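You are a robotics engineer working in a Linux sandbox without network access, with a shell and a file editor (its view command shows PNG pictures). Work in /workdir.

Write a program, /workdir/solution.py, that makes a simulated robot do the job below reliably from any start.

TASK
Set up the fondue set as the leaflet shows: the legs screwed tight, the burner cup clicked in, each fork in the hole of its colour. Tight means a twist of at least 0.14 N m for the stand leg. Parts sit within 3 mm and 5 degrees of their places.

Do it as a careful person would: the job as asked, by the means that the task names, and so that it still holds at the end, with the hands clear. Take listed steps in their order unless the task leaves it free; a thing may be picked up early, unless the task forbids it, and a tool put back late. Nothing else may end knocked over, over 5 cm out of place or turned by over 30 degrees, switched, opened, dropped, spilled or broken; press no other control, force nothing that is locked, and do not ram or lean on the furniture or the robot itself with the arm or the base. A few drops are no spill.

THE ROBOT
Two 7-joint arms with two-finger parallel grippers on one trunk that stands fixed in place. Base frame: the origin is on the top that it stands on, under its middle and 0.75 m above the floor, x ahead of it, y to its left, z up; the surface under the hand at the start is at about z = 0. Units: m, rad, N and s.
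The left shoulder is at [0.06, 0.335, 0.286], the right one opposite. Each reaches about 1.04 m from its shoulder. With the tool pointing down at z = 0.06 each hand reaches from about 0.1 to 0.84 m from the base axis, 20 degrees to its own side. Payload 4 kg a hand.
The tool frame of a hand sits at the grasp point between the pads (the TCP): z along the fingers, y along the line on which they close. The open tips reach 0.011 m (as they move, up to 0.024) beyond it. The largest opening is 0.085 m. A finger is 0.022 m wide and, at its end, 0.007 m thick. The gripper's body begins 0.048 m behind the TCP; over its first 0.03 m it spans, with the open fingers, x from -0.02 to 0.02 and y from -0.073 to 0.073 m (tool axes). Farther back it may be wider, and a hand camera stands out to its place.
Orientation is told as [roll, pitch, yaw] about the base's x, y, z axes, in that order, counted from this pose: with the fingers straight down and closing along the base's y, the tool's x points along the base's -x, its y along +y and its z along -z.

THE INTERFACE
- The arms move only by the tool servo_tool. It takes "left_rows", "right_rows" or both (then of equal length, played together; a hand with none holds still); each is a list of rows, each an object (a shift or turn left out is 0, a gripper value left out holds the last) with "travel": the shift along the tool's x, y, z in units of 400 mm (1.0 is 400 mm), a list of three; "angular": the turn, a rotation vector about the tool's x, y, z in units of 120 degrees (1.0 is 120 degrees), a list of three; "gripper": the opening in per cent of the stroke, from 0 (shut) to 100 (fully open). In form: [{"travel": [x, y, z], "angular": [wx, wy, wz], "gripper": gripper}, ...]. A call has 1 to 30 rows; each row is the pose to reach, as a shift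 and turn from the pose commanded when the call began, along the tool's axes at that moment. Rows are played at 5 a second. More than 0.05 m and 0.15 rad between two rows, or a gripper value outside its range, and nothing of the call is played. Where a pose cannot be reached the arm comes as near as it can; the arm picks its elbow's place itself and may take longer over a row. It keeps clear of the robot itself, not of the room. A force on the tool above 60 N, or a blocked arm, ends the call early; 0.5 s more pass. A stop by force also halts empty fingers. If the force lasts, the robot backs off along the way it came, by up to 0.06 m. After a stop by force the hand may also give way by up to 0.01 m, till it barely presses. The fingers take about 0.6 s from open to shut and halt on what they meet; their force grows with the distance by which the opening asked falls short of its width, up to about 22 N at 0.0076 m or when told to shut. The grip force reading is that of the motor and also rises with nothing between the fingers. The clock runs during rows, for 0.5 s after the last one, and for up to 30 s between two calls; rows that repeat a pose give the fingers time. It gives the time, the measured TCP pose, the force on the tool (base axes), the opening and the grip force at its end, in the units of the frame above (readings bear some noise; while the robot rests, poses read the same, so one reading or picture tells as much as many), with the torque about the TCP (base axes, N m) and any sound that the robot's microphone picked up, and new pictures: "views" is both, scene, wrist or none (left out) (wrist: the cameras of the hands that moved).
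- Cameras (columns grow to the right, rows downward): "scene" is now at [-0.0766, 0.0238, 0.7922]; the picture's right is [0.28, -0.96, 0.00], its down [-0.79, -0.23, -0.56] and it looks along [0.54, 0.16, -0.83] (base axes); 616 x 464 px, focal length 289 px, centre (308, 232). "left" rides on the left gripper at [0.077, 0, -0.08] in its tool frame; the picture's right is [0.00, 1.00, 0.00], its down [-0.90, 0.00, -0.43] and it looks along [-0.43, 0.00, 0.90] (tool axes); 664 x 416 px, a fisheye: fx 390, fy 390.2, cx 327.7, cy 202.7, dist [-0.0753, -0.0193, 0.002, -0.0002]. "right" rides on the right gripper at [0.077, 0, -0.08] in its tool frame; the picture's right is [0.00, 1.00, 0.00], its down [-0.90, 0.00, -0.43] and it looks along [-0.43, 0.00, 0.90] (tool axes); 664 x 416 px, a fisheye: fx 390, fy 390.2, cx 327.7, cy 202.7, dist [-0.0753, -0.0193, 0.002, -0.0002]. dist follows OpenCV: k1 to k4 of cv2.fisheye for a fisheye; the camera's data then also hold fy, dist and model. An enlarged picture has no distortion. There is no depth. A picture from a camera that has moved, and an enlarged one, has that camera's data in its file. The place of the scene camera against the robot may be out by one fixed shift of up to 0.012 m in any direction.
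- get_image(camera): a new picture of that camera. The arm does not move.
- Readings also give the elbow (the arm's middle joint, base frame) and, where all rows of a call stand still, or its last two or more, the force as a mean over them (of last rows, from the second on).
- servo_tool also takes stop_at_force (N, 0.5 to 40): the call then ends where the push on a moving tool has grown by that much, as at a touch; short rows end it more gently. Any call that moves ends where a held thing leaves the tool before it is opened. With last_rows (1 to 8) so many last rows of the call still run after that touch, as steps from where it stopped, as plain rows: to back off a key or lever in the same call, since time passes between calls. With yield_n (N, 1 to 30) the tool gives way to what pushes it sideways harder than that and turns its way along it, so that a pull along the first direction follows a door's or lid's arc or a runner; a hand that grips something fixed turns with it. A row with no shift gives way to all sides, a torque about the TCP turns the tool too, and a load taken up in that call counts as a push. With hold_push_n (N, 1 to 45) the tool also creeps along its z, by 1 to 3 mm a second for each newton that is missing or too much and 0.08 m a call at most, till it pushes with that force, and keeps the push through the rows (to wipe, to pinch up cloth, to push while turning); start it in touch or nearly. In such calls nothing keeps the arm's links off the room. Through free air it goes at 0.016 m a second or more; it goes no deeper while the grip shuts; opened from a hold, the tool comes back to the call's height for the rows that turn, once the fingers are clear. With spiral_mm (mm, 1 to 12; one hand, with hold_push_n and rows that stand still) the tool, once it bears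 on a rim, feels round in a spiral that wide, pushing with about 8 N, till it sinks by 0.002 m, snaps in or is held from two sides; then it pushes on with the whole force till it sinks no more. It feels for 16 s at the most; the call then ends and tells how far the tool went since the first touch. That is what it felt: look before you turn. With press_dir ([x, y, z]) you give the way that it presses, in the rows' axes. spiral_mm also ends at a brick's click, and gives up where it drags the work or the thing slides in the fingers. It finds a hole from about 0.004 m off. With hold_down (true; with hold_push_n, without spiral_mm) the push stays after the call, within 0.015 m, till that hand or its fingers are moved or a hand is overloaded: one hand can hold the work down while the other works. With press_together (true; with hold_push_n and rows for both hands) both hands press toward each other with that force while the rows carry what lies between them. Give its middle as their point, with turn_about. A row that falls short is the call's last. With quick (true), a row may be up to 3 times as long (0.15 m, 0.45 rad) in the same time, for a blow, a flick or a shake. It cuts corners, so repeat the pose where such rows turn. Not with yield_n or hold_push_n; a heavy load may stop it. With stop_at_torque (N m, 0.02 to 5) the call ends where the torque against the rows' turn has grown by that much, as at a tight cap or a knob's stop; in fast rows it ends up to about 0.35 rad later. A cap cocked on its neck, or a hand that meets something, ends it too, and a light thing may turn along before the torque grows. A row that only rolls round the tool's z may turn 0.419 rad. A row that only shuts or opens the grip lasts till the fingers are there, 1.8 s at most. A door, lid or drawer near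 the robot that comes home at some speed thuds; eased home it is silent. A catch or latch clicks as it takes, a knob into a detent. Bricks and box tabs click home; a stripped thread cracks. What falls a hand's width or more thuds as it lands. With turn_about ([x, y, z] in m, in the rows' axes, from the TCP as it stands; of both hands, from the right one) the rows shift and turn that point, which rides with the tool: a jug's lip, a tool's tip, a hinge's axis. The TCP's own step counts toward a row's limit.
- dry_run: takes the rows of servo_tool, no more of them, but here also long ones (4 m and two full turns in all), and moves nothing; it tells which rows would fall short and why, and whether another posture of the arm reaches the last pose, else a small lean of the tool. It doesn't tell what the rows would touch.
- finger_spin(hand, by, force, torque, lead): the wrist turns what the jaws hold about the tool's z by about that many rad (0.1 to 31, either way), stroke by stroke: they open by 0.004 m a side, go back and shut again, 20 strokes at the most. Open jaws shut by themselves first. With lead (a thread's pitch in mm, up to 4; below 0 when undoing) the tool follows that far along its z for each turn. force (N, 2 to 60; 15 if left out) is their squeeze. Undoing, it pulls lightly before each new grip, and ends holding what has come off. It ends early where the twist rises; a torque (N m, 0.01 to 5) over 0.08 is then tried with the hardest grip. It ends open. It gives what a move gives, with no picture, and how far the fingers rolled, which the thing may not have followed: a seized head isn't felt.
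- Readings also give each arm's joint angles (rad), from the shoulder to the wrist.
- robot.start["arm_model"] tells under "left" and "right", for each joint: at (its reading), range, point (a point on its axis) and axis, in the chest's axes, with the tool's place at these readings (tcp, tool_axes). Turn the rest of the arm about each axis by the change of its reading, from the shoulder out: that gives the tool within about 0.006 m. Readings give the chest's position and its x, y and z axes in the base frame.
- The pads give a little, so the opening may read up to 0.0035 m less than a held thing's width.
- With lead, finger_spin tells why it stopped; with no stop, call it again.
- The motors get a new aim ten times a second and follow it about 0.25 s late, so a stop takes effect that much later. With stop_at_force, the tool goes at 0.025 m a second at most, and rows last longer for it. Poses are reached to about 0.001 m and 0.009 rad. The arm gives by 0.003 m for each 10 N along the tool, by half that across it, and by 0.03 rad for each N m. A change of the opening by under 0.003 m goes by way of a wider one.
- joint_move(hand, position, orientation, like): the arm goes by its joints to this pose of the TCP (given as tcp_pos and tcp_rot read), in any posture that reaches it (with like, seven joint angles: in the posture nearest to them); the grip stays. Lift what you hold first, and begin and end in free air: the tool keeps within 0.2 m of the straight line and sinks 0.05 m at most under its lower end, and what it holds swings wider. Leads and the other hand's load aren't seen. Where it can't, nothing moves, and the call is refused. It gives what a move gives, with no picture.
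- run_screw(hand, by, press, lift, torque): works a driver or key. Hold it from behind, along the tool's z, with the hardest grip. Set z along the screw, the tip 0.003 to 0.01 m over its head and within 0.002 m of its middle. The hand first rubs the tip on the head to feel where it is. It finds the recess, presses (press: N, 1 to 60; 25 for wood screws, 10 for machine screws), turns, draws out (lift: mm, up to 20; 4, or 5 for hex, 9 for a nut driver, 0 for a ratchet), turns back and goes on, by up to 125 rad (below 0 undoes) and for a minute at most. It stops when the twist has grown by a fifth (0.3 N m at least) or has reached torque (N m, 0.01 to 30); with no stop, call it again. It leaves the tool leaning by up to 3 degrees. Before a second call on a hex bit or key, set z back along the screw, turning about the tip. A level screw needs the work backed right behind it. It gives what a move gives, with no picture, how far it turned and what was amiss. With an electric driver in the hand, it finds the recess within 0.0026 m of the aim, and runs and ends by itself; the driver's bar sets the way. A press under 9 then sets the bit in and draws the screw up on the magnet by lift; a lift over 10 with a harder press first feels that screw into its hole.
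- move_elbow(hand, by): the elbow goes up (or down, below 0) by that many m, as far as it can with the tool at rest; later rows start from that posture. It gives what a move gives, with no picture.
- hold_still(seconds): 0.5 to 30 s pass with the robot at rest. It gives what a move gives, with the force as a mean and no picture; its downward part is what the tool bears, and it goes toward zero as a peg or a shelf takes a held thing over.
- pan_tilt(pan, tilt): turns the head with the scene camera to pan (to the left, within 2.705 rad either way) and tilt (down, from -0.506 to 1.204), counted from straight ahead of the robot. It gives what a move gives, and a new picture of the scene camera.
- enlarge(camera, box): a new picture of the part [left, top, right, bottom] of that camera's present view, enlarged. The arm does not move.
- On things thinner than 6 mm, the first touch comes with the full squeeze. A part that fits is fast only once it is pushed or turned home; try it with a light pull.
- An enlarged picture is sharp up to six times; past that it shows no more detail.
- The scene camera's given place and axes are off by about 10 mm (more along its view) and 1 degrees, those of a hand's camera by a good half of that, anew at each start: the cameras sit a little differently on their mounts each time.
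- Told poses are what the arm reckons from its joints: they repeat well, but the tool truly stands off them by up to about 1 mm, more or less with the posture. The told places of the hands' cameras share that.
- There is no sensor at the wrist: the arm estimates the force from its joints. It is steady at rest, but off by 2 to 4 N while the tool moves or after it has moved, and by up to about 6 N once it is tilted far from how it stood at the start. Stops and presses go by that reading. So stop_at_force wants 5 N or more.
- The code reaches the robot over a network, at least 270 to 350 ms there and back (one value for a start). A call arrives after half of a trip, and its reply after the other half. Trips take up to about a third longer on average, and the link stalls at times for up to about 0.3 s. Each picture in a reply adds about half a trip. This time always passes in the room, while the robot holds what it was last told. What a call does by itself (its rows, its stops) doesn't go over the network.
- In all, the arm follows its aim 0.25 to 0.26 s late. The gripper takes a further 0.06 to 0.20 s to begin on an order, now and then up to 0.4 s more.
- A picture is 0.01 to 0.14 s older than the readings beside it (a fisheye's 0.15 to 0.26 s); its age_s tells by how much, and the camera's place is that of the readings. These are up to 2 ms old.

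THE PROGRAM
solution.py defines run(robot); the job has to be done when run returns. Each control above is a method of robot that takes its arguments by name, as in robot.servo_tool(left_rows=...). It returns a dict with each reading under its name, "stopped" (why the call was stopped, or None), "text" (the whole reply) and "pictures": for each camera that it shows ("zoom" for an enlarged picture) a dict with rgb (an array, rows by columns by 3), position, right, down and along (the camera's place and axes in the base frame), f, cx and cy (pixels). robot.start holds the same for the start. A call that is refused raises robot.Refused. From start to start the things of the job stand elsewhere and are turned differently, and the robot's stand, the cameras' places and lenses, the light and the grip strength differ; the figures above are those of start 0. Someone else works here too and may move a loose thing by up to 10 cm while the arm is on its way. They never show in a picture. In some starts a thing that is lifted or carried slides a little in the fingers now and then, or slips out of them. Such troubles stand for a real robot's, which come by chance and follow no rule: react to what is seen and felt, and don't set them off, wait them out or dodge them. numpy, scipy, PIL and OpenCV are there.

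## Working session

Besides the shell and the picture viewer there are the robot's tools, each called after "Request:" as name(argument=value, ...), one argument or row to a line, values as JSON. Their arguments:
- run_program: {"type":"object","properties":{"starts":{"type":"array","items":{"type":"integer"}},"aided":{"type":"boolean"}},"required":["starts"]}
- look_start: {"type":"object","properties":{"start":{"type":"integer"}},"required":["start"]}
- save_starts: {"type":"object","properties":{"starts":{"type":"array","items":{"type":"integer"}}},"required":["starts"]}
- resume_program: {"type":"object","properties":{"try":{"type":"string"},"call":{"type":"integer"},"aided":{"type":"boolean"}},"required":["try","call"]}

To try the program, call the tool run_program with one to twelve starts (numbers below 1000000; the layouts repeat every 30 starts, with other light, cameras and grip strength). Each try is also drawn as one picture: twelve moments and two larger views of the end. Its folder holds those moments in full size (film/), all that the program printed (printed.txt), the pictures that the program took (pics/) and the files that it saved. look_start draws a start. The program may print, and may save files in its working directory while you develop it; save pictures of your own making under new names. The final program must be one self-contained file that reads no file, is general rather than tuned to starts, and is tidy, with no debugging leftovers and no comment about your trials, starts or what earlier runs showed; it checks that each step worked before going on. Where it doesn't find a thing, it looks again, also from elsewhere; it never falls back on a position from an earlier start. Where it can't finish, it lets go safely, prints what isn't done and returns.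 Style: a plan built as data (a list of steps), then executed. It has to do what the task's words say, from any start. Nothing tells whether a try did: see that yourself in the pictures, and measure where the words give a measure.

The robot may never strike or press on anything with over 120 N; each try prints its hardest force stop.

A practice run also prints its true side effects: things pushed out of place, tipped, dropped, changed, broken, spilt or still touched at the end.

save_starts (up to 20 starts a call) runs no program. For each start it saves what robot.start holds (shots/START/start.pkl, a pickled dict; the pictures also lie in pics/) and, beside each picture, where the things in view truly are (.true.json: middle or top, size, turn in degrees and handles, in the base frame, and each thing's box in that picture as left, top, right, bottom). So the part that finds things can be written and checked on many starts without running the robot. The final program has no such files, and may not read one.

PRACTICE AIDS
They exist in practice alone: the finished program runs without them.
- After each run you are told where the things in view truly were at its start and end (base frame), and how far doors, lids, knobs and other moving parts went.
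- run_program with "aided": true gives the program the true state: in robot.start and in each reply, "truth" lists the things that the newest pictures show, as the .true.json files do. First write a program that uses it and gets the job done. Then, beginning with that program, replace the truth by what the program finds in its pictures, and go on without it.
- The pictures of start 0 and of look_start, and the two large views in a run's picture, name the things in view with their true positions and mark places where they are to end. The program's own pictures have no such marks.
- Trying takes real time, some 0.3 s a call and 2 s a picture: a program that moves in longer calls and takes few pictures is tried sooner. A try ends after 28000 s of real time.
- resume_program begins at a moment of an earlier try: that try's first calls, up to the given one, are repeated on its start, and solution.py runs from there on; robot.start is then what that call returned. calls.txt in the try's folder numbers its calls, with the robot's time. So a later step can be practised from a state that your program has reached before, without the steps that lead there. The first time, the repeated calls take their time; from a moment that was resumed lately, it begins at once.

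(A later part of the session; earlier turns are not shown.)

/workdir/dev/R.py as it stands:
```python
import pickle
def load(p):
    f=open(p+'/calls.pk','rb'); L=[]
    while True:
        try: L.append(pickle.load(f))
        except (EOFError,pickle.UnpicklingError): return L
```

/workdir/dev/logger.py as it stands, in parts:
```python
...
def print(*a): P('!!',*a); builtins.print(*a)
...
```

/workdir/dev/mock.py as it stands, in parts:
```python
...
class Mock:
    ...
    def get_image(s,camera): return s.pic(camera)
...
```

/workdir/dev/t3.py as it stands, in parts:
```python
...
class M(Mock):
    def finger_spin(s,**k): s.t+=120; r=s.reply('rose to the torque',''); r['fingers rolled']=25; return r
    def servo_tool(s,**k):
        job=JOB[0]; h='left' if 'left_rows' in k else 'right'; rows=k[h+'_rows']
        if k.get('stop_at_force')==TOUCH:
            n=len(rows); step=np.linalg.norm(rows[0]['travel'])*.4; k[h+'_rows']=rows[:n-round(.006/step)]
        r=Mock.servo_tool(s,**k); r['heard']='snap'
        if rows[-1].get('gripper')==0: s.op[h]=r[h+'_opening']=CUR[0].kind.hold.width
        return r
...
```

```bash
cd /workdir; sed -n 1,60p runs/018_start4/out.txt | cut -c1-200; sed -n 55,72p runs/018_start4/calls.txt | cut -c1-250; cd dev; python3 - <<'E'
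from R import load
L=load('/workdir/runs/018_start4')
for r in L[1:]:
    if r[0] in (63,64,65,66): print(r[0],r[1],r[2]); print(r[3]['text'])
E
```

```text
== find the board and the parts #0 t 0.0 cpu 0
   calibrate #4 True [394.2 -59.3   5.6] 0.98/124 0.78/399
   calibrate #6 True [394.9 -59.6   1.7] 0.98/124 0.98/124 0.77/399 0.82/402
   search #7 found ['first leg', 'second leg', 'damper', 'yellow fork', 'blue fork', 'white fork'] 0.72/103 0.86/103 0.31/62 0.48/33
   search #7 found ['pot'] 0.83/71 0.42/71 0.11/70 0.25/32
   search #9 found ['pot ring', 'crock'] 0.35/81 0.40/55 0.28/67 0.26/74
   search #11 found [] 0.10/67 0.22/113 0.17/78 0.45/86
   search #13 found ['third leg'] 0.78/108
   calibrate #18 True [395.0 -59.6   1.0] 0.99/124 0.77/399 0.82/402 0.89/400
   calibrate #20 True [395.0 -59.6   0.3] 0.77/399 0.82/402 0.89/400 0.80/349
   search #21 found [] 0.44/32 0.34/29 0.62/37
   search #21 found ['burner cup', 'red fork'] 0.71/77 0.71/77 0.81/47 0.83/47
   search #23 found ['fuel tin', 'lid', 'green fork', 'purple fork'] 0.95/91 0.81/91 0.95/91 0.93/90
== screw the first leg on #23 t 55.5 cpu 8
   choose_carry #23 right cost 1.0 tilt 0.00 at [342.6  91.6   0.0] cpu 3.7 
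   review #27 0.78 err [ 0.0 -0.1 -0.5] lean 0.0/0  0.82/112
   pinpoint #29 True [ 0.2  0.2  0.0  0.0  0.0 -0.0] err [ 0.2  0.1 -0.5] lean 0.0/0 0.90/111
   in_hand #40 [-0.7  0.2  0.2 -0.3 -0.2  0.1] err [ 0.2 -0.7  0.3] lean 0.4/0 0.83/105 0.85/105
   track_board #40 [ 0.1 -0.3 -0.1  0.0 -0.0 -0.0] 0.85/232
   in_hand #45 [ 0.0 -0.0  0.1 -0.0  0.0  0.0] err [ 0.5 -0.0  0.1] lean 0.1/0 0.82/106 0.87/106
   track_board #45 [ 0.0 -0.2  0.1 -0.0 -0.0 -0.0] 0.92/53
 # 49 servo_tool 96.6 stopped in row 10 (right hand): force
   lower #49 short 0.1 F [-0.8  1.2  1.0] 
   track_board #53 [-0.4  0.2 -0.4  0.0 -0.0  0.0] 0.87/219
   sits #53 True [ 0.2 -0.0  0.9  0.1 -0.1  0.3] err [ 0.5 -0.4 -0.0] lean 0.2/0 0.90/111 0.86/111
   track_board #56 [ 0.4 -0.3  0.0 -0.0 -0.0  0.0] 0.90/228
   pinpoint #58 True [-0.1  0.1  0.0  0.0  0.0  0.0] err [ 0.7 -0.4 -0.5] lean 0.0/0 0.86/111
 # 64 finger_spin 175.7 fingers rolled: 15.882 | strokes: 6
 # 65 finger_spin 236.2 fingers rolled: 12.566 | strokes: 5
 # 66 finger_spin 295.9 fingers rolled: 9.425 | strokes: 6
!! screw the first leg on: the first leg did not come tight: None
   track_board #71 [ 0.6  0.6  0.5 -0.0 -0.0 -0.0] 0.85/212
   pinpoint #73 True [ 0.5 -0.3  0.0  0.0  0.0 -0.1] err [ 0.6 -0.4  3.5] lean 0.0/0 0.61/110
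 # 79 finger_spin 387.1 fingers rolled: 16.406 | strokes: 6
 # 80 finger_spin 452.7 fingers rolled: 12.566 | strokes: 5
 # 81 finger_spin 518.5 fingers rolled: 12.566 | strokes: 5
!! screw the first leg on: the first leg did not come tight: None
   track_board #85 [ 0.5 -0.4 -0.1  0.0 -0.0 -0.2] 0.86/385
   track_board #88 [ 0.2  0.2 -0.1 -0.0 -0.0 -0.2] 0.82/177
   pinpoint #90 True [-0.0 -0.5  0.0  0.0  0.0 -0.0] err [ 1.0 -1.4  3.5] lean 0.0/0 0.59/109
 # 96 finger_spin 612.6 fingers rolled: 14.312 | strokes: 6
 # 97 finger_spin 677.7 fingers rolled: 12.566 | strokes: 5
 # 98 finger_spin 741.7 fingers rolled: 12.566 | strokes: 5
!! screw the first leg on: the first leg did not come tight: None
   track_board #102 [ 0.0  0.3  0.1  0.0 -0.0  0.0] 0.82/379
   track_board #105 [-0.3 -0.2  0.3  0.1  0.0 -0.1] 0.84/198
   pinpoint #107 True [ 0.4 -0.8  0.0  0.0  0.0  0.0] err [-0.3 -1.3  3.5] lean 0.0/0 0.49/108
 # 113 finger_spin 838.6 fingers rolled: 9.215 | strokes: 8 | stopped: it turns too hard, or the strokes slip, at about 0.19 N m
   track_board #116 [ 0.6  0.2  0.6  0.0  0.0 -0.2] 0.88/181
   sits #116 True [-0.0 -0.1  0.8  0.1 -0.1 -0.1] err [0.3 0.3 0.9] lean 0.1/0 0.79/112 0.88/112
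== screw the second leg on #116 t 841.0 cpu 14
   choose_carry #116 left cost 0.9 tilt 0.00 at [255.0 -53.7   0.0] cpu 1.9 
   review #119 0.83 err [ 1.3  0.8 -0.5] lean 0.0/0  0.87/113 0.79/110
   pinpoint #121 True [-0.1 -0.4  0.0  0.0  0.0  0.0] err [ 1.2  0.5 -0.5] lean 0.0/0 0.97/110
   in_hand #132 [ 0.1 -0.6  0.8 -0.1 -0.3  0.0] err [ 0.5  1.0 -0.4] lean 0.1/0 0.89/80 0.93/96
   track_board #132 [-0.4 -0.6  0.5 -0.0  0.0  0.2] 0.91/161
   in_hand #137 [-0.1  0.0 -0.1 -0.0  0.1  0.0] err [-0.3  0.6  0.1] lean 0.2/0 0.82/80 0.94/96
   track_board #137 [-0.1  0.3  0.6 -0.0  0.0 -0.0] 0.87/126
 # 141 servo_tool 877.2 stopped in row 12 (left hand): force
   lower #141 short -0.2 F [-0.5  0.8  2.8] 
55 103.9 s servo_tool
56 104.3 s enlarge
57 105.7 s servo_tool
58 106.0 s enlarge
59 107.2 s servo_tool
60 110.8 s servo_tool
61 111.8 s servo_tool
62 112.9 s servo_tool
63 114.0 s servo_tool
64 175.7 s finger_spin
65 236.2 s finger_spin
66 295.9 s finger_spin
67 298.4 s servo_tool
68 300.2 s servo_tool
69 305.4 s joint_move
70 308.8 s joint_move
71 309.1 s enlarge
72 310.5 s servo_tool
63 servo_tool {'right_rows': [{'travel': [-0.0002182528052152577, 0.00015243646967387503, 0.0013359499494204619], 'angular': [-0.0019098652789094075, -0.0009549151883904901, 8.508305533511081e-06]}], 'views': 'none'}
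clock: 114.0
left_tcp_pos: [0.4998, 0.3298, 0.6801]
left_tcp_rot: [-0.005, 0.998, 3.136]
left_wrist_force: [0.1, -0.1, 0.5]
left_ft_torque: [-0.35, 0.05, -0.11]
left_opening: 0.0851
left_grasp_force: 0.1
left_joint angles: [0.014, -0.229, 0.012, 1.293, 0.003, 1.079, 0.002]
left_elbow: [-0.0351, 0.3369, 0.696]
right_tcp_pos: [0.47, -0.0601, 0.0836]
right_tcp_rot: [-0.004, 0.0, -2.877]
right_wrist_force: [0.0, 1.0, -0.6]
right_ft_torque: [-0.15, 0.0, 0.03]
right_opening: 0.0381
right_grasp_force: 0.1
right_joint angles: [0.569, 0.682, -0.014, 1.66, 0.007, 0.798, -0.319]
right_elbow: [0.2859, -0.192, 0.6119]
right joints allow a turn about the tool's z of: [3.665, -4.189]
chest position: [0.0001, -0.0002, 0.2858]
chest axes: [[1.0, 0.0, 0.0], [0.0, 1.0, 0.0], [0.0, 0.0, 1.0]]
head pan, tilt: [-0.091, 1.086]
64 finger_spin {'hand': 'right', 'by': 31, 'force': 22, 'torque': 0.24, 'lead': 1.0}
clock: 175.7
left_tcp_pos: [0.4998, 0.3298, 0.6801]
left_tcp_rot: [-0.005, 0.998, 3.136]
left_wrist_force: [0.6, 0.2, 0.3]
left_mean force: [0.8, 0.18, 0.22]
left_ft_torque: [-0.26, -0.17, -0.17]
left_opening: 0.0851
left_grasp_force: 0.1
left_joint angles: [0.014, -0.229, 0.012, 1.293, 0.003, 1.079, 0.002]
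left_elbow: [-0.0351, 0.3369, 0.696]
right_tcp_pos: [0.4705, -0.0605, 0.0808]
right_tcp_rot: [0.005, -0.009, 0.077]
right_wrist_force: [-0.8, 1.0, -0.9]
right_mean force: [-0.76, 1.11, -0.63]
right_ft_torque: [-0.12, -0.12, 0.05]
right_opening: 0.0253
right_grasp_force: 0.1
right_joint angles: [1.082, 0.812, 0.838, 1.695, -0.723, 0.962, -3.033]
right_elbow: [0.2109, -0.061, 0.5719]
chest position: [0.0001, -0.0002, 0.2858]
chest axes: [[1.0, 0.0, 0.0], [0.0, 1.0, 0.0], [0.0, 0.0, 1.0]]
head pan, tilt: [-0.091, 1.086]
fingers rolled: 15.882
strokes: 6
65 finger_spin {'hand': 'right', 'by': 31, 'force': 22, 'torque': 0.24, 'lead': 1.0}
clock: 236.2
left_tcp_pos: [0.4998, 0.3298, 0.6801]
left_tcp_rot: [-0.005, 0.998, 3.136]
left_wrist_force: [-1.5, 0.5, 0.5]
left_mean force: [-1.5, 0.45, 0.33]
left_ft_torque: [-0.3, -0.26, -0.17]
left_opening: 0.0851
left_grasp_force: 0.0
left_joint angles: [0.014, -0.229, 0.012, 1.293, 0.003, 1.079, 0.002]
left_elbow: [-0.0351, 0.3369, 0.696]
right_tcp_pos: [0.4731, -0.0605, 0.0802]
right_tcp_rot: [0.007, -0.014, 0.077]
right_wrist_force: [-0.4, 0.6, -1.6]
right_mean force: [-0.53, 1.03, -1.49]
right_ft_torque: [-0.09, -0.08, 0.06]
right_opening: 0.0253
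right_grasp_force: 0.1
right_joint angles: [1.079, 0.813, 0.836, 1.691, -0.724, 0.956, -3.032]
right_elbow: [0.2123, -0.061, 0.5712]
chest position: [0.0001, -0.0002, 0.2858]
chest axes: [[1.0, 0.0, 0.0], [0.0, 1.0, 0.0], [0.0, 0.0, 1.0]]
head pan, tilt: [-0.091, 1.086]
fingers rolled: 12.566
strokes: 5
66 finger_spin {'hand': 'right', 'by': 31, 'force': 22, 'torque': 0.24, 'lead': 1.0}
clock: 295.9
left_tcp_pos: [0.4998, 0.3298, 0.6801]
left_tcp_rot: [-0.005, 0.998, 3.136]
left_wrist_force: [-0.5, 1.3, 1.5]
left_mean force: [-0.7, 1.2, 1.8]
left_ft_torque: [-0.35, -0.14, -0.21]
left_opening: 0.0851
left_grasp_force: 0.0
left_joint angles: [0.014, -0.229, 0.012, 1.293, 0.003, 1.079, 0.002]
left_elbow: [-0.0351, 0.3369, 0.696]
right_tcp_pos: [0.4758, -0.0581, 0.0823]
right_tcp_rot: [0.011, -0.009, 0.077]
right_wrist_force: [-0.9, 1.6, -2.0]
right_mean force: [-0.51, 1.27, -1.6]
right_ft_torque: [-0.29, -0.17, 0.05]
right_opening: 0.0253
right_grasp_force: 0.1
right_joint angles: [1.072, 0.815, 0.833, 1.674, -0.721, 0.97, -3.039]
right_elbow: [0.2151, -0.062, 0.571]
chest position: [0.0001, -0.0002, 0.2858]
chest axes: [[1.0, 0.0, 0.0], [0.0, 1.0, 0.0], [0.0, 0.0, 1.0]]
head pan, tilt: [-0.091, 1.086]
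fingers rolled: 9.425
strokes: 6
```

```bash
cd /workdir; cp solution.py /tmp/solution_018.py; cat > solution.py <<'E'
def run(robot):
    def show(tag, r):
        print(tag, r['clock'], r['right_tcp_pos'], r['right_tcp_rot'], r['right_ft_torque'], [l for l in r['text'].split('\n') if l and not l.startswith(('left_','right_','chest','head','clock'))], {k: v for k, v in r.items() if 'roll' in k or 'stroke' in k})
    for k in range(3):
        r = robot.finger_spin(hand='right', by=31, force=12, torque=0.155, lead=1.0)
        show('A', r)
        if r['stopped']: break
    for torque, by in ((0.155, 1.0), (0.17, 1.0), (0.2, 1.0), (0.24, 1.0), (0.17, 3.0), (0.2, 3.0)):
        show(f'B {torque} {by}', robot.finger_spin(hand='right', by=by, force=12, torque=torque, lead=1.0))
E
```

```text
(no output)
```

Request:
resume_program(
  try="018_start4",
  call=63,
  aided=true,
)

```text
start 4: the program ran to its end; ended at 343 s after 8 calls; force stops 0; side effects: none; picture: runs/019_start4/film.png
truly, at the start (base frame, m): red fondue fork middle [0.439, -0.429, 0.022], turned -89.0 degrees; yellow fondue fork middle [0.437, -0.333, 0.022], turned -89.0 degrees; green fondue fork middle [0.44, -0.493, 0.022], turned -89.0 degrees; blue fondue fork middle [0.438, -0.397, 0.022], turned -89.0 degrees; white fondue fork middle [0.437, -0.365, 0.022], turned -89.0 degrees; purple fondue fork middle [0.439, -0.461, 0.022], turned -89.0 degrees; fuel tin middle [0.181, -0.569, 0.019], turned 26.0 degrees; burner damper middle [0.255, -0.346, 0.009], turned 74.0 degrees; pot ring middle [0.142, 0.164, 0.008], turned 120.0 degrees; fondue pot middle [0.561, 0.298, 0.031], turned 122.0 degrees; dip crock middle [0.34, 0.37, 0.029], turned -44.0 degrees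; fondue lid middle [0.432, -0.607, 0.019], turned -80.0 degrees; stand leg middle [0.255, -0.054, 0.047], turned 90.0 degrees; stand leg middle [0.128, -0.112, 0.047], turned -90.0 degrees; stand leg middle [0.343, 0.091, 0.047], turned -130.0 degrees; burner cup middle [0.236, -0.455, 0.012], turned -34.0 degrees
truly, at the end (base frame, m): red fondue fork middle [0.439, -0.429, 0.022], turned -89.0 degrees; yellow fondue fork middle [0.437, -0.333, 0.022], turned -89.0 degrees; green fondue fork middle [0.44, -0.493, 0.022], turned -89.0 degrees; blue fondue fork middle [0.438, -0.397, 0.022], turned -89.0 degrees; white fondue fork middle [0.437, -0.365, 0.022], turned -89.0 degrees; purple fondue fork middle [0.439, -0.461, 0.022], turned -89.0 degrees; burner damper middle [0.255, -0.346, 0.009], turned 74.0 degrees; pot ring middle [0.142, 0.164, 0.008], turned 120.0 degrees; fondue pot middle [0.561, 0.298, 0.031], turned 122.0 degrees; dip crock middle [0.34, 0.37, 0.029], turned -44.0 degrees; fondue lid middle [0.432, -0.607, 0.019], turned -80.0 degrees; stand leg middle [0.255, -0.054, 0.047], turned 90.0 degrees; stand leg middle [0.128, -0.112, 0.047], turned -90.0 degrees; stand leg middle [0.47, -0.06, 0.065], turned -149.0 degrees; burner cup middle [0.236, -0.455, 0.012], turned -34.0 degrees; fondue base middle [0.395, -0.103, 0.064], turned -90.0 degrees
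A 175.7 [0.4705, -0.0605, 0.0808] [0.005, -0.009, 0.077] [-0.12, -0.12, 0.05] ['fingers rolled: 15.882', 'strokes: 6'] {'fingers rolled': 15.882, 'strokes': 6}
A 247.1 [0.47, -0.0602, 0.0805] [-0.002, -0.002, 2.574] [-0.14, -0.15, 0.1] ['fingers rolled: 9.425', 'strokes: 7', 'stopped: the twist at the wrist rose to the torque asked for'] {'fingers rolled': 9.425, 'strokes': 7}
B 0.155 1.0 255.5 [0.4703, -0.0592, 0.0799] [-0.003, -0.005, 1.571] [-0.16, -0.17, 0.07] ['fingers rolled: 0.995', 'strokes: 1'] {'fingers rolled': 0.995, 'strokes': 1}
B 0.17 1.0 263.4 [0.4712, -0.0602, 0.0804] [0.002, 0.003, 0.578] [-0.31, -0.03, 0.08] ['fingers rolled: 0.995', 'strokes: 1'] {'fingers rolled': 0.995, 'strokes': 1}
B 0.2 1.0 277.2 [0.4698, -0.0611, 0.0806] [0.001, 0.007, 0.358] [-0.14, -0.05, -0.03] ['fingers rolled: 0.995', 'strokes: 1'] {'fingers rolled': 0.995, 'strokes': 1}
B 0.24 1.0 290.9 [0.4684, -0.0614, 0.0805] [0.003, 0.009, 0.321] [-0.04, -0.16, 0.08] ['fingers rolled: 0.995', 'strokes: 1'] {'fingers rolled': 0.995, 'strokes': 1}
B 0.17 3.0 316.5 [0.47, -0.0607, 0.0815] [0.004, 0.01, 0.453] [-0.22, -0.09, 0.09] ['fingers rolled: 3.002', 'strokes: 3'] {'fingers rolled': 3.002, 'strokes': 3}
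B 0.2 3.0 343.1 [0.4696, -0.0608, 0.0819] [0.002, 0.009, 0.595] [-0.21, 0.01, -0.02] ['fingers rolled: 3.002', 'strokes: 3'] {'fingers rolled': 3.002, 'strokes': 3}
```

```bash
cd /workdir; tail -12 runs/019_start4/calls.txt; cat > solution.py <<'E'
def run(robot):
    def yaw():
        r = robot.get_image(camera='right')
        return [(t['name'], t['yaw'], [round(v, 4) for v in t['centre']]) for t in r['truth'] if t['name'] == 'fondue base' or (t['name'] == 'stand leg' and t['centre'][2] > .06)]
    def show(tag, r):
        print(tag, r['clock'], r['right_tcp_pos'], r['right_tcp_rot'], r['right_opening'], [l for l in r['text'].split('\n') if l and not l.startswith(('left_','right_','chest','head','clock'))], yaw())
    print(yaw())
    for by, force, torque in ((0.4, 60, .24), (-2.5, 60, .24), (12, 15, .155), (0.4, 60, .24), (-2.5, 60, .24), (12, 15, .155), (0.4, 60, .24)):
        show(f'{by} {force} {torque}', robot.finger_spin(hand='right', by=by, force=force, torque=torque, lead=1.0 if by > 0 else -1.0))
E
```

```text
60 110.8 s servo_tool
61 111.8 s servo_tool
62 112.9 s servo_tool
63 114.0 s servo_tool
64 175.7 s finger_spin
65 247.1 s finger_spin
66 255.5 s finger_spin
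67 263.4 s finger_spin
68 277.2 s finger_spin
69 290.9 s finger_spin
70 316.5 s finger_spin
71 343.1 s finger_spin
```

Request:
resume_program(
  try="019_start4",
  call=65,
  aided=true,
)

```text
start 4: the program ran to its end; ended at 418 s after 15 calls; force stops 0; side effects: none; picture: runs/020_start4/film.png
truly, at the start (base frame, m): red fondue fork middle [0.439, -0.429, 0.022], turned -89.0 degrees; yellow fondue fork middle [0.437, -0.333, 0.022], turned -89.0 degrees; green fondue fork middle [0.44, -0.493, 0.022], turned -89.0 degrees; blue fondue fork middle [0.438, -0.397, 0.022], turned -89.0 degrees; white fondue fork middle [0.437, -0.365, 0.022], turned -89.0 degrees; purple fondue fork middle [0.439, -0.461, 0.022], turned -89.0 degrees; fuel tin middle [0.181, -0.569, 0.019], turned 26.0 degrees; burner damper middle [0.255, -0.346, 0.009], turned 74.0 degrees; pot ring middle [0.142, 0.164, 0.008], turned 120.0 degrees; fondue pot middle [0.561, 0.298, 0.031], turned 122.0 degrees; dip crock middle [0.34, 0.37, 0.029], turned -44.0 degrees; fondue lid middle [0.432, -0.607, 0.019], turned -80.0 degrees; stand leg middle [0.255, -0.054, 0.047], turned 90.0 degrees; stand leg middle [0.128, -0.112, 0.047], turned -90.0 degrees; stand leg middle [0.343, 0.091, 0.047], turned -130.0 degrees; burner cup middle [0.236, -0.455, 0.012], turned -34.0 degrees
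truly, at the end (base frame, m): yellow fondue fork middle [0.437, -0.333, 0.022], turned -89.0 degrees; green fondue fork middle [0.44, -0.493, 0.022], turned -89.0 degrees; white fondue fork middle [0.437, -0.365, 0.022], turned -89.0 degrees; purple fondue fork middle [0.439, -0.461, 0.022], turned -89.0 degrees; fuel tin middle [0.181, -0.569, 0.019], turned 26.0 degrees; burner damper middle [0.255, -0.346, 0.009], turned 74.0 degrees; pot ring middle [0.142, 0.164, 0.008], turned 120.0 degrees; fondue pot middle [0.561, 0.298, 0.031], turned 122.0 degrees; dip crock middle [0.34, 0.37, 0.029], turned -44.0 degrees; fondue lid middle [0.432, -0.607, 0.019], turned -80.0 degrees; stand leg middle [0.255, -0.054, 0.047], turned 90.0 degrees; stand leg middle [0.128, -0.112, 0.047], turned -90.0 degrees; stand leg middle [0.471, -0.06, 0.065], turned -149.0 degrees; burner cup middle [0.236, -0.455, 0.012], turned -34.0 degrees; fondue base middle [0.396, -0.102, 0.064], turned -90.0 degrees; leaflet middle [0.626, -0.07, 0.133], turned -90.0 degrees
[('stand leg', -148.0, [0.471, -0.06, 0.065]), ('fondue base', -90.0, [0.395, -0.103, 0.064])]
0.4 60 0.24 253.0 [0.4701, -0.0597, 0.0805] [-0.002, -0.002, 2.175] 0.0253 ['fingers rolled: 0.401', 'strokes: 1'] [('stand leg', -148.0, [0.471, -0.06, 0.065]), ('fondue base', -90.0, [0.395, -0.103, 0.064])]
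-2.5 60 0.24 265.8 [0.4708, -0.0602, 0.0806] [-0.003, 0.0, -1.604] 0.0253 ['fingers rolled: -2.496', 'strokes: 2'] [('stand leg', -148.0, [0.471, -0.06, 0.065]), ('fondue base', -90.0, [0.395, -0.103, 0.064])]
12 15 0.155 330.1 [0.4707, -0.0608, 0.0817] [0.0, -0.007, 2.115] 0.0253 ['fingers rolled: 12.008', 'strokes: 5'] [('stand leg', -148.0, [0.471, -0.06, 0.065]), ('fondue base', -90.0, [0.395, -0.103, 0.064])]
0.4 60 0.24 336.0 [0.4707, -0.0609, 0.0818] [0.004, -0.004, 1.712] 0.0253 ['fingers rolled: 0.401', 'strokes: 1'] [('stand leg', -148.0, [0.471, -0.06, 0.065]), ('fondue base', -90.0, [0.395, -0.103, 0.064])]
-2.5 60 0.24 349.1 [0.4704, -0.0608, 0.0817] [-0.003, 0.003, -2.067] 0.0253 ['fingers rolled: -2.496', 'strokes: 2'] [('stand leg', -148.0, [0.471, -0.06, 0.065]), ('fondue base', -90.0, [0.395, -0.103, 0.064])]
12 15 0.155 410.4 [0.471, -0.0606, 0.0828] [0.0, -0.007, 1.639] 0.0253 ['fingers rolled: 8.378', 'strokes: 6'] [('stand leg', -149.0, [0.471, -0.06, 0.065]), ('fondue base', -90.0, [0.396, -0.102, 0.064])]
0.4 60 0.24 417.2 [0.4709, -0.061, 0.0832] [0.002, -0.004, 1.241] 0.0253 ['fingers rolled: 0.401', 'strokes: 1'] [('stand leg', -149.0, [0.471, -0.06, 0.065]), ('fondue base', -90.0, [0.396, -0.102, 0.064])]
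```

```bash
cd /workdir; cat > solution.py <<'E'
import numpy as np
def run(robot):
    def show(tag, r):
        print(tag, r['clock'], r['right_tcp_rot'], r['right_opening'], r['right_grasp_force'], r['right_ft_torque'], [l[:150] for l in r['text'].split('\n') if l and not l.startswith(('left_','right_','chest','head','clock'))])
    def nip(torque, step, n):
        robot.servo_tool(right_rows=[{'gripper': 0}])
        r = robot.servo_tool(right_rows=[{'angular': [0, 0, step * k / 2.094]} for k in range(1, n + 1)], stop_at_torque=torque)
        show(f'nip {torque} {step}', r)
        robot.servo_tool(right_rows=[{'gripper': 30}])
        robot.servo_tool(right_rows=[{'angular': [0, 0, -0.4 / 2.094]}])
    for t in (.14, .15, .16, .18, .2, .15, .15):
        nip(t, 0.03, 15)
    for t in (.15, .15, .15):
        nip(t, 0.1, 5)
E
```

```text
(no output)
```

Request:
resume_program(
  try="019_start4",
  call=65,
)

```text
start 4: the program ran to its end; ended at 322 s after 40 calls; force stops 0; side effects: none; picture: runs/021_start4/film.png
truly, at the start (base frame, m): red fondue fork middle [0.439, -0.429, 0.022], turned -89.0 degrees; yellow fondue fork middle [0.437, -0.333, 0.022], turned -89.0 degrees; green fondue fork middle [0.44, -0.493, 0.022], turned -89.0 degrees; blue fondue fork middle [0.438, -0.397, 0.022], turned -89.0 degrees; white fondue fork middle [0.437, -0.365, 0.022], turned -89.0 degrees; purple fondue fork middle [0.439, -0.461, 0.022], turned -89.0 degrees; fuel tin middle [0.181, -0.569, 0.019], turned 26.0 degrees; burner damper middle [0.255, -0.346, 0.009], turned 74.0 degrees; pot ring middle [0.142, 0.164, 0.008], turned 120.0 degrees; fondue pot middle [0.561, 0.298, 0.031], turned 122.0 degrees; dip crock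 middle [0.34, 0.37, 0.029], turned -44.0 degrees; fondue lid middle [0.432, -0.607, 0.019], turned -80.0 degrees; stand leg middle [0.255, -0.054, 0.047], turned 90.0 degrees; stand leg middle [0.128, -0.112, 0.047], turned -90.0 degrees; stand leg middle [0.343, 0.091, 0.047], turned -130.0 degrees; burner cup middle [0.236, -0.455, 0.012], turned -34.0 degrees
truly, at the end (base frame, m): red fondue fork middle [0.439, -0.429, 0.022], turned -89.0 degrees; yellow fondue fork middle [0.437, -0.333, 0.022], turned -89.0 degrees; green fondue fork middle [0.44, -0.493, 0.022], turned -89.0 degrees; blue fondue fork middle [0.438, -0.397, 0.022], turned -89.0 degrees; white fondue fork middle [0.437, -0.365, 0.022], turned -89.0 degrees; purple fondue fork middle [0.439, -0.461, 0.022], turned -89.0 degrees; fuel tin middle [0.181, -0.569, 0.019], turned 26.0 degrees; burner damper middle [0.255, -0.346, 0.009], turned 74.0 degrees; pot ring middle [0.142, 0.164, 0.008], turned 120.0 degrees; fondue pot middle [0.561, 0.298, 0.031], turned 122.0 degrees; dip crock middle [0.34, 0.37, 0.029], turned -44.0 degrees; stand leg middle [0.255, -0.054, 0.047], turned 90.0 degrees; stand leg middle [0.128, -0.112, 0.047], turned -90.0 degrees; stand leg middle [0.471, -0.06, 0.065], turned -148.0 degrees; burner cup middle [0.236, -0.455, 0.012], turned -34.0 degrees; fondue base middle [0.396, -0.102, 0.064], turned -90.0 degrees
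nip 0.14 0.03 250.1 [-0.002, -0.004, 2.509] 0.016 21.0 [-0.04, -0.22, 0.06] ["right joints allow a turn about the tool's z of: [2.793, -5.061]", 'stopped in row 3 (right hand): the torque grew by the amount asked; the commanded pose is now the measured one']
nip 0.15 0.03 257.8 [-0.002, 0.0, 2.599] 0.016 20.8 [-0.2, 0.01, 0.11] ["right joints allow a turn about the tool's z of: [2.793, -5.061]", 'stopped in row 11 (right hand): the torque grew by the amount asked; the commanded pose is now the measured one']
nip 0.16 0.03 266.6 [-0.002, -0.002, 2.555] 0.016 20.7 [-0.09, -0.1, 0.15] ["right joints allow a turn about the tool's z of: [2.793, -5.061]"]
nip 0.18 0.03 276.6 [-0.002, 0.0, 2.504] 0.016 20.8 [-0.1, -0.08, 0.02] ["right joints allow a turn about the tool's z of: [2.793, -5.236]"]
nip 0.2 0.03 287.7 [-0.003, -0.003, 2.461] 0.016 20.6 [-0.31, -0.15, 0.15] ["right joints allow a turn about the tool's z of: [2.618, -5.236]"]
nip 0.15 0.03 295.2 [-0.003, -0.005, 2.41] 0.016 20.8 [-0.21, -0.14, 0.06] ["right joints allow a turn about the tool's z of: [2.618, -5.236]"]
nip 0.15 0.03 302.0 [0.0, -0.002, 2.646] 0.016 20.9 [-0.04, 0.04, 0.07] ["right joints allow a turn about the tool's z of: [2.793, -5.061]", 'stopped in row 6 (right hand): the torque grew by the amount asked; the commanded pose is now the measured one']
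nip 0.15 0.1 307.9 [0.0, -0.002, 2.552] 0.016 20.5 [-0.35, -0.05, 0.2] ["right joints allow a turn about the tool's z of: [2.793, -5.236]"]
nip 0.15 0.1 313.4 [0.0, -0.005, 2.447] 0.016 21.0 [-0.22, 0.03, 0.16] ["right joints allow a turn about the tool's z of: [2.618, -5.236]"]
nip 0.15 0.1 319.1 [-0.002, -0.005, 2.606] 0.016 20.4 [-0.1, 0.04, 0.2] ["right joints allow a turn about the tool's z of: [2.793, -5.061]", 'stopped in row 3 (right hand): the torque grew by the amount asked; the commanded pose is now the measured one']
```

```bash
cd /workdir/dev; python3 - <<'E'
from R import load
import glob, numpy as np
for d in sorted(glob.glob('/workdir/runs/01[78]_start*')):
    L=load(d)[1:]
    grip=max(r[3].get(h+'_grasp_force',0) for r in L if isinstance(r[3],dict) for h in('left','right'))
    gl={h:np.median([r[3][h+'_grasp_force'] for r in L if isinstance(r[3],dict) and r[3].get(h+'_grasp_force',0)>10 and abs(r[3][h+'_opening']-.016)<.002] or [0]) for h in ('left','right')}
    i=0
    while i<len(L):
        if L[i][1]=='finger_spin':
            j=i
            while j+1<len(L) and L[j+1][1]=='finger_spin': j+=1
            h=L[i][2]['hand']; p=np.array(L[i][3][h+'_tcp_pos'][:2])
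            def leg(rs):
                for r in rs:
                    if isinstance(r[3],dict) and r[3].get('cams') and r[3].get('truth'):
                        t=[t for t in r[3]['truth'] if t['name']=='stand leg' and np.linalg.norm(t['centre'][:2]-p)<.012]
                        b=[t for t in r[3]['truth'] if t['name']=='fondue base']
                        if t and b: return t[0]['yaw']-b[0]['yaw'],t[0]['centre'][2]
            a,b=leg(L[i::-1]),leg(L[j:])
            if a and b: print(d[-12:],h,'grip %.1f'%gl[h],'turn %.0f'%((a[0]-b[0]+180)%360-180),a[1],b[1],'rolled %.1f'%sum(r[3]['fingers rolled'] for r in L[i:j+1]),str(L[j][3]['stopped'])[-30:])
            i=j
        i+=1
E
```

```text
(no output)
```

```bash
cd /workdir/dev; python3 - <<'E'
from R import load
import glob, numpy as np
for d in sorted(glob.glob('/workdir/runs/01[78]_start*')):
    L=load(d)[1:]
    gl={h:np.median([r[3][h+'_grasp_force'] for r in L if isinstance(r[3],dict) and r[3].get(h+'_grasp_force',0)>10 and abs(r[3][h+'_opening']-.016)<.002] or [0]) for h in ('left','right')}
    i=0
    while i<len(L):
        if L[i][1]=='finger_spin':
            j=i
            while j+1<len(L) and L[j+1][1]=='finger_spin': j+=1
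            h=L[i][2]['hand']; p=np.array(L[i][3][h+'_tcp_pos'][:2])
            def leg(rs):
                for r in rs:
                    if isinstance(r[3],dict) and r[3].get('cams') and r[3].get('truth'):
                        t=[t for t in r[3]['truth'] if t['name']=='stand leg' and np.linalg.norm(t['centre'][:2]-p)<.012]
                        b=[t for t in r[3]['truth'] if t['name']=='fondue base']
                        if t and b: return t[0]['yaw']-b[0]['yaw'],t[0]['centre'][2]
            a,b=leg(L[:i][::-1]),leg(L[j:])
            print(d[-12:],h,'grip %.1f'%gl[h],a,b,a and b and (a[0]-b[0]+180)%360-180,'rolled %.1f'%sum(r[3]['fingers rolled'] for r in L[i:j+1]),str(L[j][3]['stopped'])[-30:])
            i=j
        i+=1
E
```

```text
s/017_start3 left grip 32.7 None None None rolled 25.0 t rose to the torque asked for
s/017_start3 left grip 32.7 None None None rolled 24.8 t rose to the torque asked for
s/017_start3 right grip 32.9 None None None rolled 25.2 t rose to the torque asked for
s/017_start6 left grip 33.8 None None None rolled 25.2 t rose to the torque asked for
s/017_start6 left grip 33.8 None None None rolled 24.7 t rose to the torque asked for
s/017_start6 left grip 33.8 None None None rolled 25.2 t rose to the torque asked for
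s/017_start9 right grip 21.8 None None None rolled 24.7 trokes slip, at about 0.19 N m
s/017_start9 right grip 21.8 None None None rolled 19.5 trokes slip, at about 0.18 N m
s/017_start9 left grip 0.0 None None None rolled 16.7 trokes slip, at about 0.18 N m
s/017_start9 right grip 21.8 None None None rolled 23.3 trokes slip, at about 0.18 N m
s/017_start9 left grip 0.0 None None None rolled 2.4 trokes slip, at about 0.20 N m
s/017_start9 left grip 0.0 None None None rolled 31.2 trokes slip, at about 0.21 N m
s/018_start0 left grip 21.7 None None None rolled 25.7 trokes slip, at about 0.18 N m
s/018_start0 left grip 21.7 None None None rolled 39.7 None
s/018_start0 right grip 21.7 None None None rolled 9.1 trokes slip, at about 0.21 N m
s/018_start0 right grip 21.7 None None None rolled 24.7 trokes slip, at about 0.18 N m
s/018_start1 left grip 34.0 None None None rolled 25.2 t rose to the torque asked for
s/018_start1 right grip 33.7 None None None rolled 26.0 t rose to the torque asked for
s/018_start1 right grip 33.7 None None None rolled 26.0 trokes slip, at about 0.23 N m
/018_start10 left grip 29.8 None None None rolled 26.0 trokes slip, at about 0.19 N m
/018_start10 left grip 29.8 None None None rolled 25.0 trokes slip, at about 0.22 N m
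/018_start10 left grip 29.8 None None None rolled 25.9 t rose to the torque asked for
/018_start11 right grip 36.8 None None None rolled 25.1 t rose to the torque asked for
/018_start11 left grip 36.8 None None None rolled 25.3 t rose to the torque asked for
/018_start11 right grip 36.8 None None None rolled 25.9 t rose to the torque asked for
/018_start12 left grip 21.9 None None None rolled 25.5 trokes slip, at about 0.17 N m
/018_start12 right grip 21.7 None None None rolled 24.7 trokes slip, at about 0.18 N m
/018_start12 left grip 21.9 None None None rolled 24.7 trokes slip, at about 0.20 N m
s/018_start2 left grip 43.7 None None None rolled 24.9 t rose to the torque asked for
s/018_start2 left grip 43.7 None None None rolled 25.1 t rose to the torque asked for
s/018_start2 left grip 43.7 None None None rolled 25.2 t rose to the torque asked for
/018_start25 right grip 27.7 None None None rolled 25.7 trokes slip, at about 0.22 N m
/018_start25 left grip 27.8 None None None rolled 25.7 trokes slip, at about 0.22 N m
/018_start25 left grip 27.8 None None None rolled 25.8 t rose to the torque asked for
s/018_start4 right grip 20.7 None None None rolled 37.9 None
s/018_start4 left grip 20.9 None None None rolled 41.5 None
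s/018_start4 right grip 20.7 None None None rolled 39.4 None
s/018_start4 left grip 20.9 None None None rolled 9.2 trokes slip, at about 0.19 N m
s/018_start4 left grip 20.9 None None None rolled 43.1 None
s/018_start4 right grip 20.7 None None None rolled 40.5 None
s/018_start4 left grip 20.9 None None None rolled 10.1 trokes slip, at about 0.18 N m
s/018_start4 left grip 20.9 None None None rolled 38.7 None
s/018_start4 right grip 20.7 None None None rolled 40.1 None
s/018_start4 left grip 20.9 None None None rolled 39.8 None
s/018_start4 right grip 20.7 None None None rolled 40.1 None
s/018_start4 left grip 20.9 None None None rolled 39.8 None
s/018_start4 right grip 20.7 None None None rolled 40.2 None
s/018_start5 right grip 25.8 None None None rolled 25.4 trokes slip, at about 0.20 N m
s/018_start5 left grip 25.7 None None None rolled 25.6 t rose to the torque asked for
s/018_start5 left grip 25.7 None None None rolled 25.5 t rose to the torque asked for
s/018_start7 right grip 38.8 None None None rolled 25.9 t rose to the torque asked for
s/018_start7 right grip 38.8 None None None rolled 26.1 t rose to the torque asked for
s/018_start7 right grip 38.8 None None None rolled 24.8 t rose to the torque asked for
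s/018_start8 left grip 27.6 None None None rolled 25.0 trokes slip, at about 0.19 N m
s/018_start8 right grip 27.8 None None None rolled 25.0 trokes slip, at about 0.19 N m
s/018_start8 right grip 27.8 None None None rolled 27.7 t rose to the torque asked for
s/018_start9 right grip 21.8 None None None rolled 25.8 trokes slip, at about 0.17 N m
s/018_start9 right grip 21.8 None None None rolled 37.3 trokes slip, at about 0.18 N m
s/018_start9 right grip 21.8 None None None rolled 36.5 None
s/018_start9 left grip 0.0 None None None rolled 32.1 None
s/018_start9 right grip 21.8 None None None rolled 5.9 trokes slip, at about 0.17 N m
```

```bash
cd /workdir/dev; python3 - <<'E'
from R import load
import glob, numpy as np
L=load('/workdir/runs/018_start7')[1:]
for r in L[50:70]:
    print(r[0],r[1],list(r[3].get('cams',{})), [(t['name'],t['yaw'],t['centre']) for t in r[3].get('truth',[]) if t['name'] in('stand leg','fondue base')])
E
```

```text
51 servo_tool [] [('stand leg', 169.0, [0.47, -0.06, 0.069]), ('stand leg', 144.0, [0.248, -0.069, 0.047]), ('stand leg', 65.0, [0.161, 0.006, 0.047])]
52 enlarge ['zoom'] [('stand leg', 169.0, [0.47, -0.06, 0.069]), ('stand leg', 144.0, [0.248, -0.069, 0.047]), ('stand leg', 65.0, [0.161, 0.006, 0.047])]
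53 enlarge ['zoom'] [('stand leg', 169.0, [0.47, -0.06, 0.069]), ('stand leg', 144.0, [0.248, -0.069, 0.047]), ('stand leg', 65.0, [0.161, 0.006, 0.047])]
54 servo_tool [] [('stand leg', 169.0, [0.47, -0.06, 0.069]), ('stand leg', 144.0, [0.248, -0.069, 0.047]), ('stand leg', 65.0, [0.161, 0.006, 0.047])]
55 servo_tool [] [('stand leg', 169.0, [0.47, -0.06, 0.069]), ('stand leg', 144.0, [0.248, -0.069, 0.047]), ('stand leg', 65.0, [0.161, 0.006, 0.047])]
56 enlarge ['zoom'] [('stand leg', 169.0, [0.47, -0.06, 0.069]), ('stand leg', 144.0, [0.248, -0.069, 0.047]), ('stand leg', 65.0, [0.161, 0.006, 0.047])]
57 servo_tool [] [('stand leg', 169.0, [0.47, -0.06, 0.069]), ('stand leg', 144.0, [0.248, -0.069, 0.047]), ('stand leg', 65.0, [0.161, 0.006, 0.047])]
58 enlarge ['zoom'] [('stand leg', 169.0, [0.47, -0.06, 0.069]), ('stand leg', 144.0, [0.248, -0.069, 0.047]), ('stand leg', 65.0, [0.161, 0.006, 0.047])]
59 servo_tool [] [('stand leg', 169.0, [0.47, -0.06, 0.069]), ('stand leg', 144.0, [0.248, -0.069, 0.047]), ('stand leg', 65.0, [0.161, 0.006, 0.047])]
60 servo_tool [] [('stand leg', 169.0, [0.47, -0.06, 0.069]), ('stand leg', 144.0, [0.248, -0.069, 0.047]), ('stand leg', 65.0, [0.161, 0.006, 0.047])]
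61 servo_tool [] [('stand leg', 169.0, [0.47, -0.06, 0.069]), ('stand leg', 144.0, [0.248, -0.069, 0.047]), ('stand leg', 65.0, [0.161, 0.006, 0.047])]
62 servo_tool [] [('stand leg', 169.0, [0.47, -0.06, 0.069]), ('stand leg', 144.0, [0.248, -0.069, 0.047]), ('stand leg', 65.0, [0.161, 0.006, 0.047])]
63 servo_tool [] [('stand leg', 169.0, [0.47, -0.06, 0.069]), ('stand leg', 144.0, [0.248, -0.069, 0.047]), ('stand leg', 65.0, [0.161, 0.006, 0.047])]
64 finger_spin [] [('stand leg', -31.0, [0.471, -0.06, 0.066]), ('stand leg', 144.0, [0.248, -0.069, 0.047]), ('stand leg', 65.0, [0.161, 0.006, 0.047])]
65 finger_spin [] [('stand leg', 173.0, [0.471, -0.06, 0.065]), ('stand leg', 144.0, [0.248, -0.069, 0.047]), ('stand leg', 65.0, [0.161, 0.006, 0.047])]
66 servo_tool [] [('stand leg', 173.0, [0.471, -0.06, 0.065]), ('stand leg', 144.0, [0.248, -0.069, 0.047]), ('stand leg', 65.0, [0.161, 0.006, 0.047])]
67 enlarge ['zoom'] [('stand leg', 173.0, [0.471, -0.06, 0.065]), ('stand leg', 144.0, [0.248, -0.069, 0.047]), ('stand leg', 65.0, [0.161, 0.006, 0.047])]
68 enlarge ['zoom'] [('stand leg', 173.0, [0.471, -0.06, 0.065]), ('stand leg', 144.0, [0.248, -0.069, 0.047]), ('stand leg', 65.0, [0.161, 0.006, 0.047])]
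69 servo_tool [] [('stand leg', 173.0, [0.471, -0.06, 0.065]), ('stand leg', 144.0, [0.248, -0.069, 0.047]), ('stand leg', 65.0, [0.161, 0.006, 0.047])]
70 joint_move [] [('stand leg', 173.0, [0.471, -0.06, 0.065]), ('stand leg', 144.0, [0.248, -0.069, 0.047]), ('stand leg', 65.0, [0.161, 0.006, 0.047])]
```

```bash
cd /workdir/dev; python3 - <<'E'
from R import load
import glob, numpy as np
out=[]
for d in sorted(glob.glob('/workdir/runs/01[78]_start*')):
    L=load(d)[1:]
    gl=np.median([r[3][h+'_grasp_force'] for h in ('left','right') for r in L if isinstance(r[3],dict) and r[3].get(h+'_grasp_force',0)>10 and abs(r[3][h+'_opening']-.016)<.002] or [0])
    i=0
    while i<len(L):
        if L[i][1]=='finger_spin':
            j=i
            while j+1<len(L) and L[j+1][1]=='finger_spin': j+=1
            h=L[i][2]['hand']; p=np.array(L[i][3][h+'_tcp_pos'][:2])
            def leg(r):
                t=[t for t in r[3]['truth'] if t['name']=='stand leg' and np.linalg.norm(t['centre'][:2]-p)<.012]
                return t and (t[0]['yaw'],t[0]['centre'][2])
            a,b=leg(L[i-1]),leg(L[j])
            if a and b and a[1]>.067: out.append((gl,d[-12:],h,a,b,(a[0]-b[0]+180)%360-180,'rolled %.1f'%sum(r[3]['fingers rolled'] for r in L[i:j+1]),str(L[j][3]['stopped'])[-30:]))
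            i=j
        i+=1
for o in sorted(out): print(*o)
E
```

```text
20.8 s/018_start4 left (-46.0, 0.069) (-35.0, 0.065) -11.0 rolled 38.7 None
20.8 s/018_start4 left (120.0, 0.069) (130.0, 0.065) -10.0 rolled 43.1 None
20.8 s/018_start4 right (-161.0, 0.069) (-149.0, 0.065) -12.0 rolled 37.9 None
21.7 s/018_start0 left (-87.0, 0.069) (-80.0, 0.065) -7.0 rolled 39.7 None
21.7 s/018_start0 left (-72.0, 0.069) (-63.0, 0.065) -9.0 rolled 25.7 trokes slip, at about 0.18 N m
21.7 s/018_start0 right (44.0, 0.069) (57.0, 0.065) -13.0 rolled 24.7 trokes slip, at about 0.18 N m
21.8 s/017_start9 right (-9.0, 0.069) (3.0, 0.065) -12.0 rolled 24.7 trokes slip, at about 0.19 N m
21.8 s/018_start9 right (-15.0, 0.069) (-3.0, 0.065) -12.0 rolled 25.8 trokes slip, at about 0.17 N m
21.8 s/018_start9 right (-6.0, 0.069) (5.0, 0.065) -11.0 rolled 36.5 None
21.8 s/018_start9 right (33.0, 0.069) (43.0, 0.065) -10.0 rolled 37.3 trokes slip, at about 0.18 N m
21.9 /018_start12 left (-136.0, 0.069) (-121.0, 0.065) -15.0 rolled 25.5 trokes slip, at about 0.17 N m
21.9 /018_start12 left (-92.0, 0.069) (-79.0, 0.065) -13.0 rolled 24.7 trokes slip, at about 0.20 N m
21.9 /018_start12 right (-28.0, 0.069) (-15.0, 0.065) -13.0 rolled 24.7 trokes slip, at about 0.18 N m
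25.8 s/018_start5 left (104.0, 0.069) (109.0, 0.065) -5.0 rolled 25.5 t rose to the torque asked for
25.8 s/018_start5 left (167.0, 0.069) (173.0, 0.065) -6.0 rolled 25.6 t rose to the torque asked for
25.8 s/018_start5 right (66.0, 0.069) (75.0, 0.065) -9.0 rolled 25.4 trokes slip, at about 0.20 N m
27.7 /018_start25 left (-25.0, 0.069) (-16.0, 0.065) -9.0 rolled 25.7 trokes slip, at about 0.22 N m
27.7 /018_start25 left (-22.0, 0.069) (-18.0, 0.065) -4.0 rolled 25.8 t rose to the torque asked for
27.7 /018_start25 right (58.0, 0.069) (65.0, 0.065) -7.0 rolled 25.7 trokes slip, at about 0.22 N m
27.8 s/018_start8 left (55.0, 0.069) (66.0, 0.065) -11.0 rolled 25.0 trokes slip, at about 0.19 N m
27.8 s/018_start8 right (-120.0, 0.069) (-109.0, 0.065) -11.0 rolled 25.0 trokes slip, at about 0.19 N m
27.8 s/018_start8 right (-87.0, 0.069) (-81.0, 0.065) -6.0 rolled 27.7 t rose to the torque asked for
29.8 /018_start10 left (-31.0, 0.069) (-23.0, 0.065) -8.0 rolled 25.0 trokes slip, at about 0.22 N m
29.8 /018_start10 left (54.0, 0.069) (59.0, 0.065) -5.0 rolled 25.9 t rose to the torque asked for
29.8 /018_start10 left (132.0, 0.069) (142.0, 0.065) -10.0 rolled 26.0 trokes slip, at about 0.19 N m
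32.7 s/017_start3 left (-75.0, 0.069) (-74.0, 0.065) -1.0 rolled 25.0 t rose to the torque asked for
32.7 s/017_start3 left (106.0, 0.069) (113.0, 0.065) -7.0 rolled 24.8 t rose to the torque asked for
32.7 s/017_start3 right (39.0, 0.069) (43.0, 0.065) -4.0 rolled 25.2 t rose to the torque asked for
33.8 s/017_start6 left (-149.0, 0.069) (-149.0, 0.065) 0.0 rolled 24.7 t rose to the torque asked for
33.8 s/017_start6 left (-116.0, 0.069) (-116.0, 0.065) 0.0 rolled 25.2 t rose to the torque asked for
33.8 s/017_start6 left (-3.0, 0.069) (3.0, 0.065) -6.0 rolled 25.2 t rose to the torque asked for
33.8 s/018_start1 left (25.0, 0.069) (27.0, 0.065) -2.0 rolled 25.2 t rose to the torque asked for
33.8 s/018_start1 right (7.0, 0.069) (13.0, 0.065) -6.0 rolled 26.0 trokes slip, at about 0.23 N m
33.8 s/018_start1 right (33.0, 0.069) (38.0, 0.065) -5.0 rolled 26.0 t rose to the torque asked for
36.8 /018_start11 left (-136.0, 0.069) (-133.0, 0.065) -3.0 rolled 25.3 t rose to the torque asked for
36.8 /018_start11 right (-85.0, 0.069) (-84.0, 0.065) -1.0 rolled 25.1 t rose to the torque asked for
36.8 /018_start11 right (-56.0, 0.069) (-54.0, 0.065) -2.0 rolled 25.9 t rose to the torque asked for
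38.8 s/018_start7 right (64.0, 0.069) (71.0, 0.065) -7.0 rolled 24.8 t rose to the torque asked for
38.8 s/018_start7 right (158.0, 0.069) (159.0, 0.065) -1.0 rolled 26.1 t rose to the torque asked for
38.8 s/018_start7 right (169.0, 0.069) (173.0, 0.065) -4.0 rolled 25.9 t rose to the torque asked for
43.7 s/018_start2 left (-25.0, 0.069) (-24.0, 0.065) -1.0 rolled 24.9 t rose to the torque asked for
43.7 s/018_start2 left (7.0, 0.069) (7.0, 0.065) 0.0 rolled 25.2 t rose to the torque asked for
43.7 s/018_start2 left (82.0, 0.069) (82.0, 0.065) 0.0 rolled 25.1 t rose to the torque asked for
```

```bash
cd /workdir; grep -n "finger_spin" runs/018_start2/out.txt | head -2; cd dev; python3 - <<'E'
from R import load
L=load('/workdir/runs/018_start2')
for r in L[1:]:
    if r[0] in (68,69,70): print(r[0],r[1],r[2],r[3]['left_tcp_pos'],r[3]['left_tcp_rot'],r[3]['left_joint angles'],[(t['yaw'],t['centre']) for t in r[3]['truth'] if t['name']=='stand leg'])
E
cd ..; cat > solution.py <<'E'
import numpy as np
def run(robot):
    H='left'
    def yaw(r): return [(t['name'][:5], t['yaw']) for t in r['truth'] if t['name'] == 'fondue base' or (t['name'] == 'stand leg' and t['centre'][2] > .06)]
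    def rows(rs, **k): return robot.servo_tool(**{H + '_rows': rs}, **k)
    r = robot.finger_spin(hand=H, by=6.0, force=15, lead=1.0)
    print(r['text'][-60:], yaw(r), r[H + '_joint angles'])
    r = rows([{'angular': [0, 0, -.3 * k / 2.094]} for k in range(1, 8)])
    print(yaw(r), r[H + '_joint angles'])
    r = rows([{'gripper': 0}])
    for t in (.02, .03, .04, .05, .06, .08, .08, .1, .1, .12, .12, .14, .14, .16, .16, .18, .2, .22, .24, .26, .28, .3):
        for _ in range(6):
            r = rows([{'angular': [0, 0, .012 * k / 2.094]} for k in range(1, 26)], stop_at_torque=t)
            print(t, yaw(r), r[H + '_tcp_rot'][2], r[H + '_ft_torque'][2], str(r['stopped'])[:12])
            if r['stopped'] or t > .1: break
        rows([{'gripper': 30}]); rows([{'gripper': 0}])
E
```

```text
28: # 69 finger_spin 196.2 fingers rolled: 17.279 | strokes: 6
29: # 70 finger_spin 246.8 fingers rolled: 7.61 | strokes: 5 | stopped: the twist at the wrist rose to the torque asked for
68 servo_tool {'left_rows': [{'travel': [-0.0004140836094880529, 0.0019746836831248393, 0.00034061673112491253], 'angular': [0.0004769623092652875, 0.001909984581752542, -0.0002499809150122911]}], 'views': 'none'} [0.4706, -0.0599, 0.0834] [0.002, 0.007, -2.623] [0.77, 0.819, 0.019, 1.363, -0.009, 0.956, -1.271] [(-25.0, [0.47, -0.06, 0.069]), (-34.0, [0.251, -0.341, 0.047]), (67.0, [0.16, -0.051, 0.047])]
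69 finger_spin {'hand': 'left', 'by': 31, 'force': 22, 'torque': 0.24, 'lead': 1.0} [0.4708, -0.0598, 0.0803] [-0.001, -0.003, -1.045] [0.326, 1.019, -0.901, 1.342, 0.813, 1.159, 2.88] [(65.0, [0.47, -0.06, 0.066]), (-34.0, [0.251, -0.341, 0.047]), (67.0, [0.16, -0.051, 0.047])]
70 finger_spin {'hand': 'left', 'by': 31, 'force': 22, 'torque': 0.24, 'lead': 1.0} [0.4706, -0.0583, 0.0796] [-0.002, 0.012, 1.367] [0.559, 0.857, -0.358, 1.363, 0.316, 0.97, 0.796] [(-24.0, [0.47, -0.06, 0.065]), (-34.0, [0.251, -0.341, 0.047]), (67.0, [0.16, -0.051, 0.047])]
```

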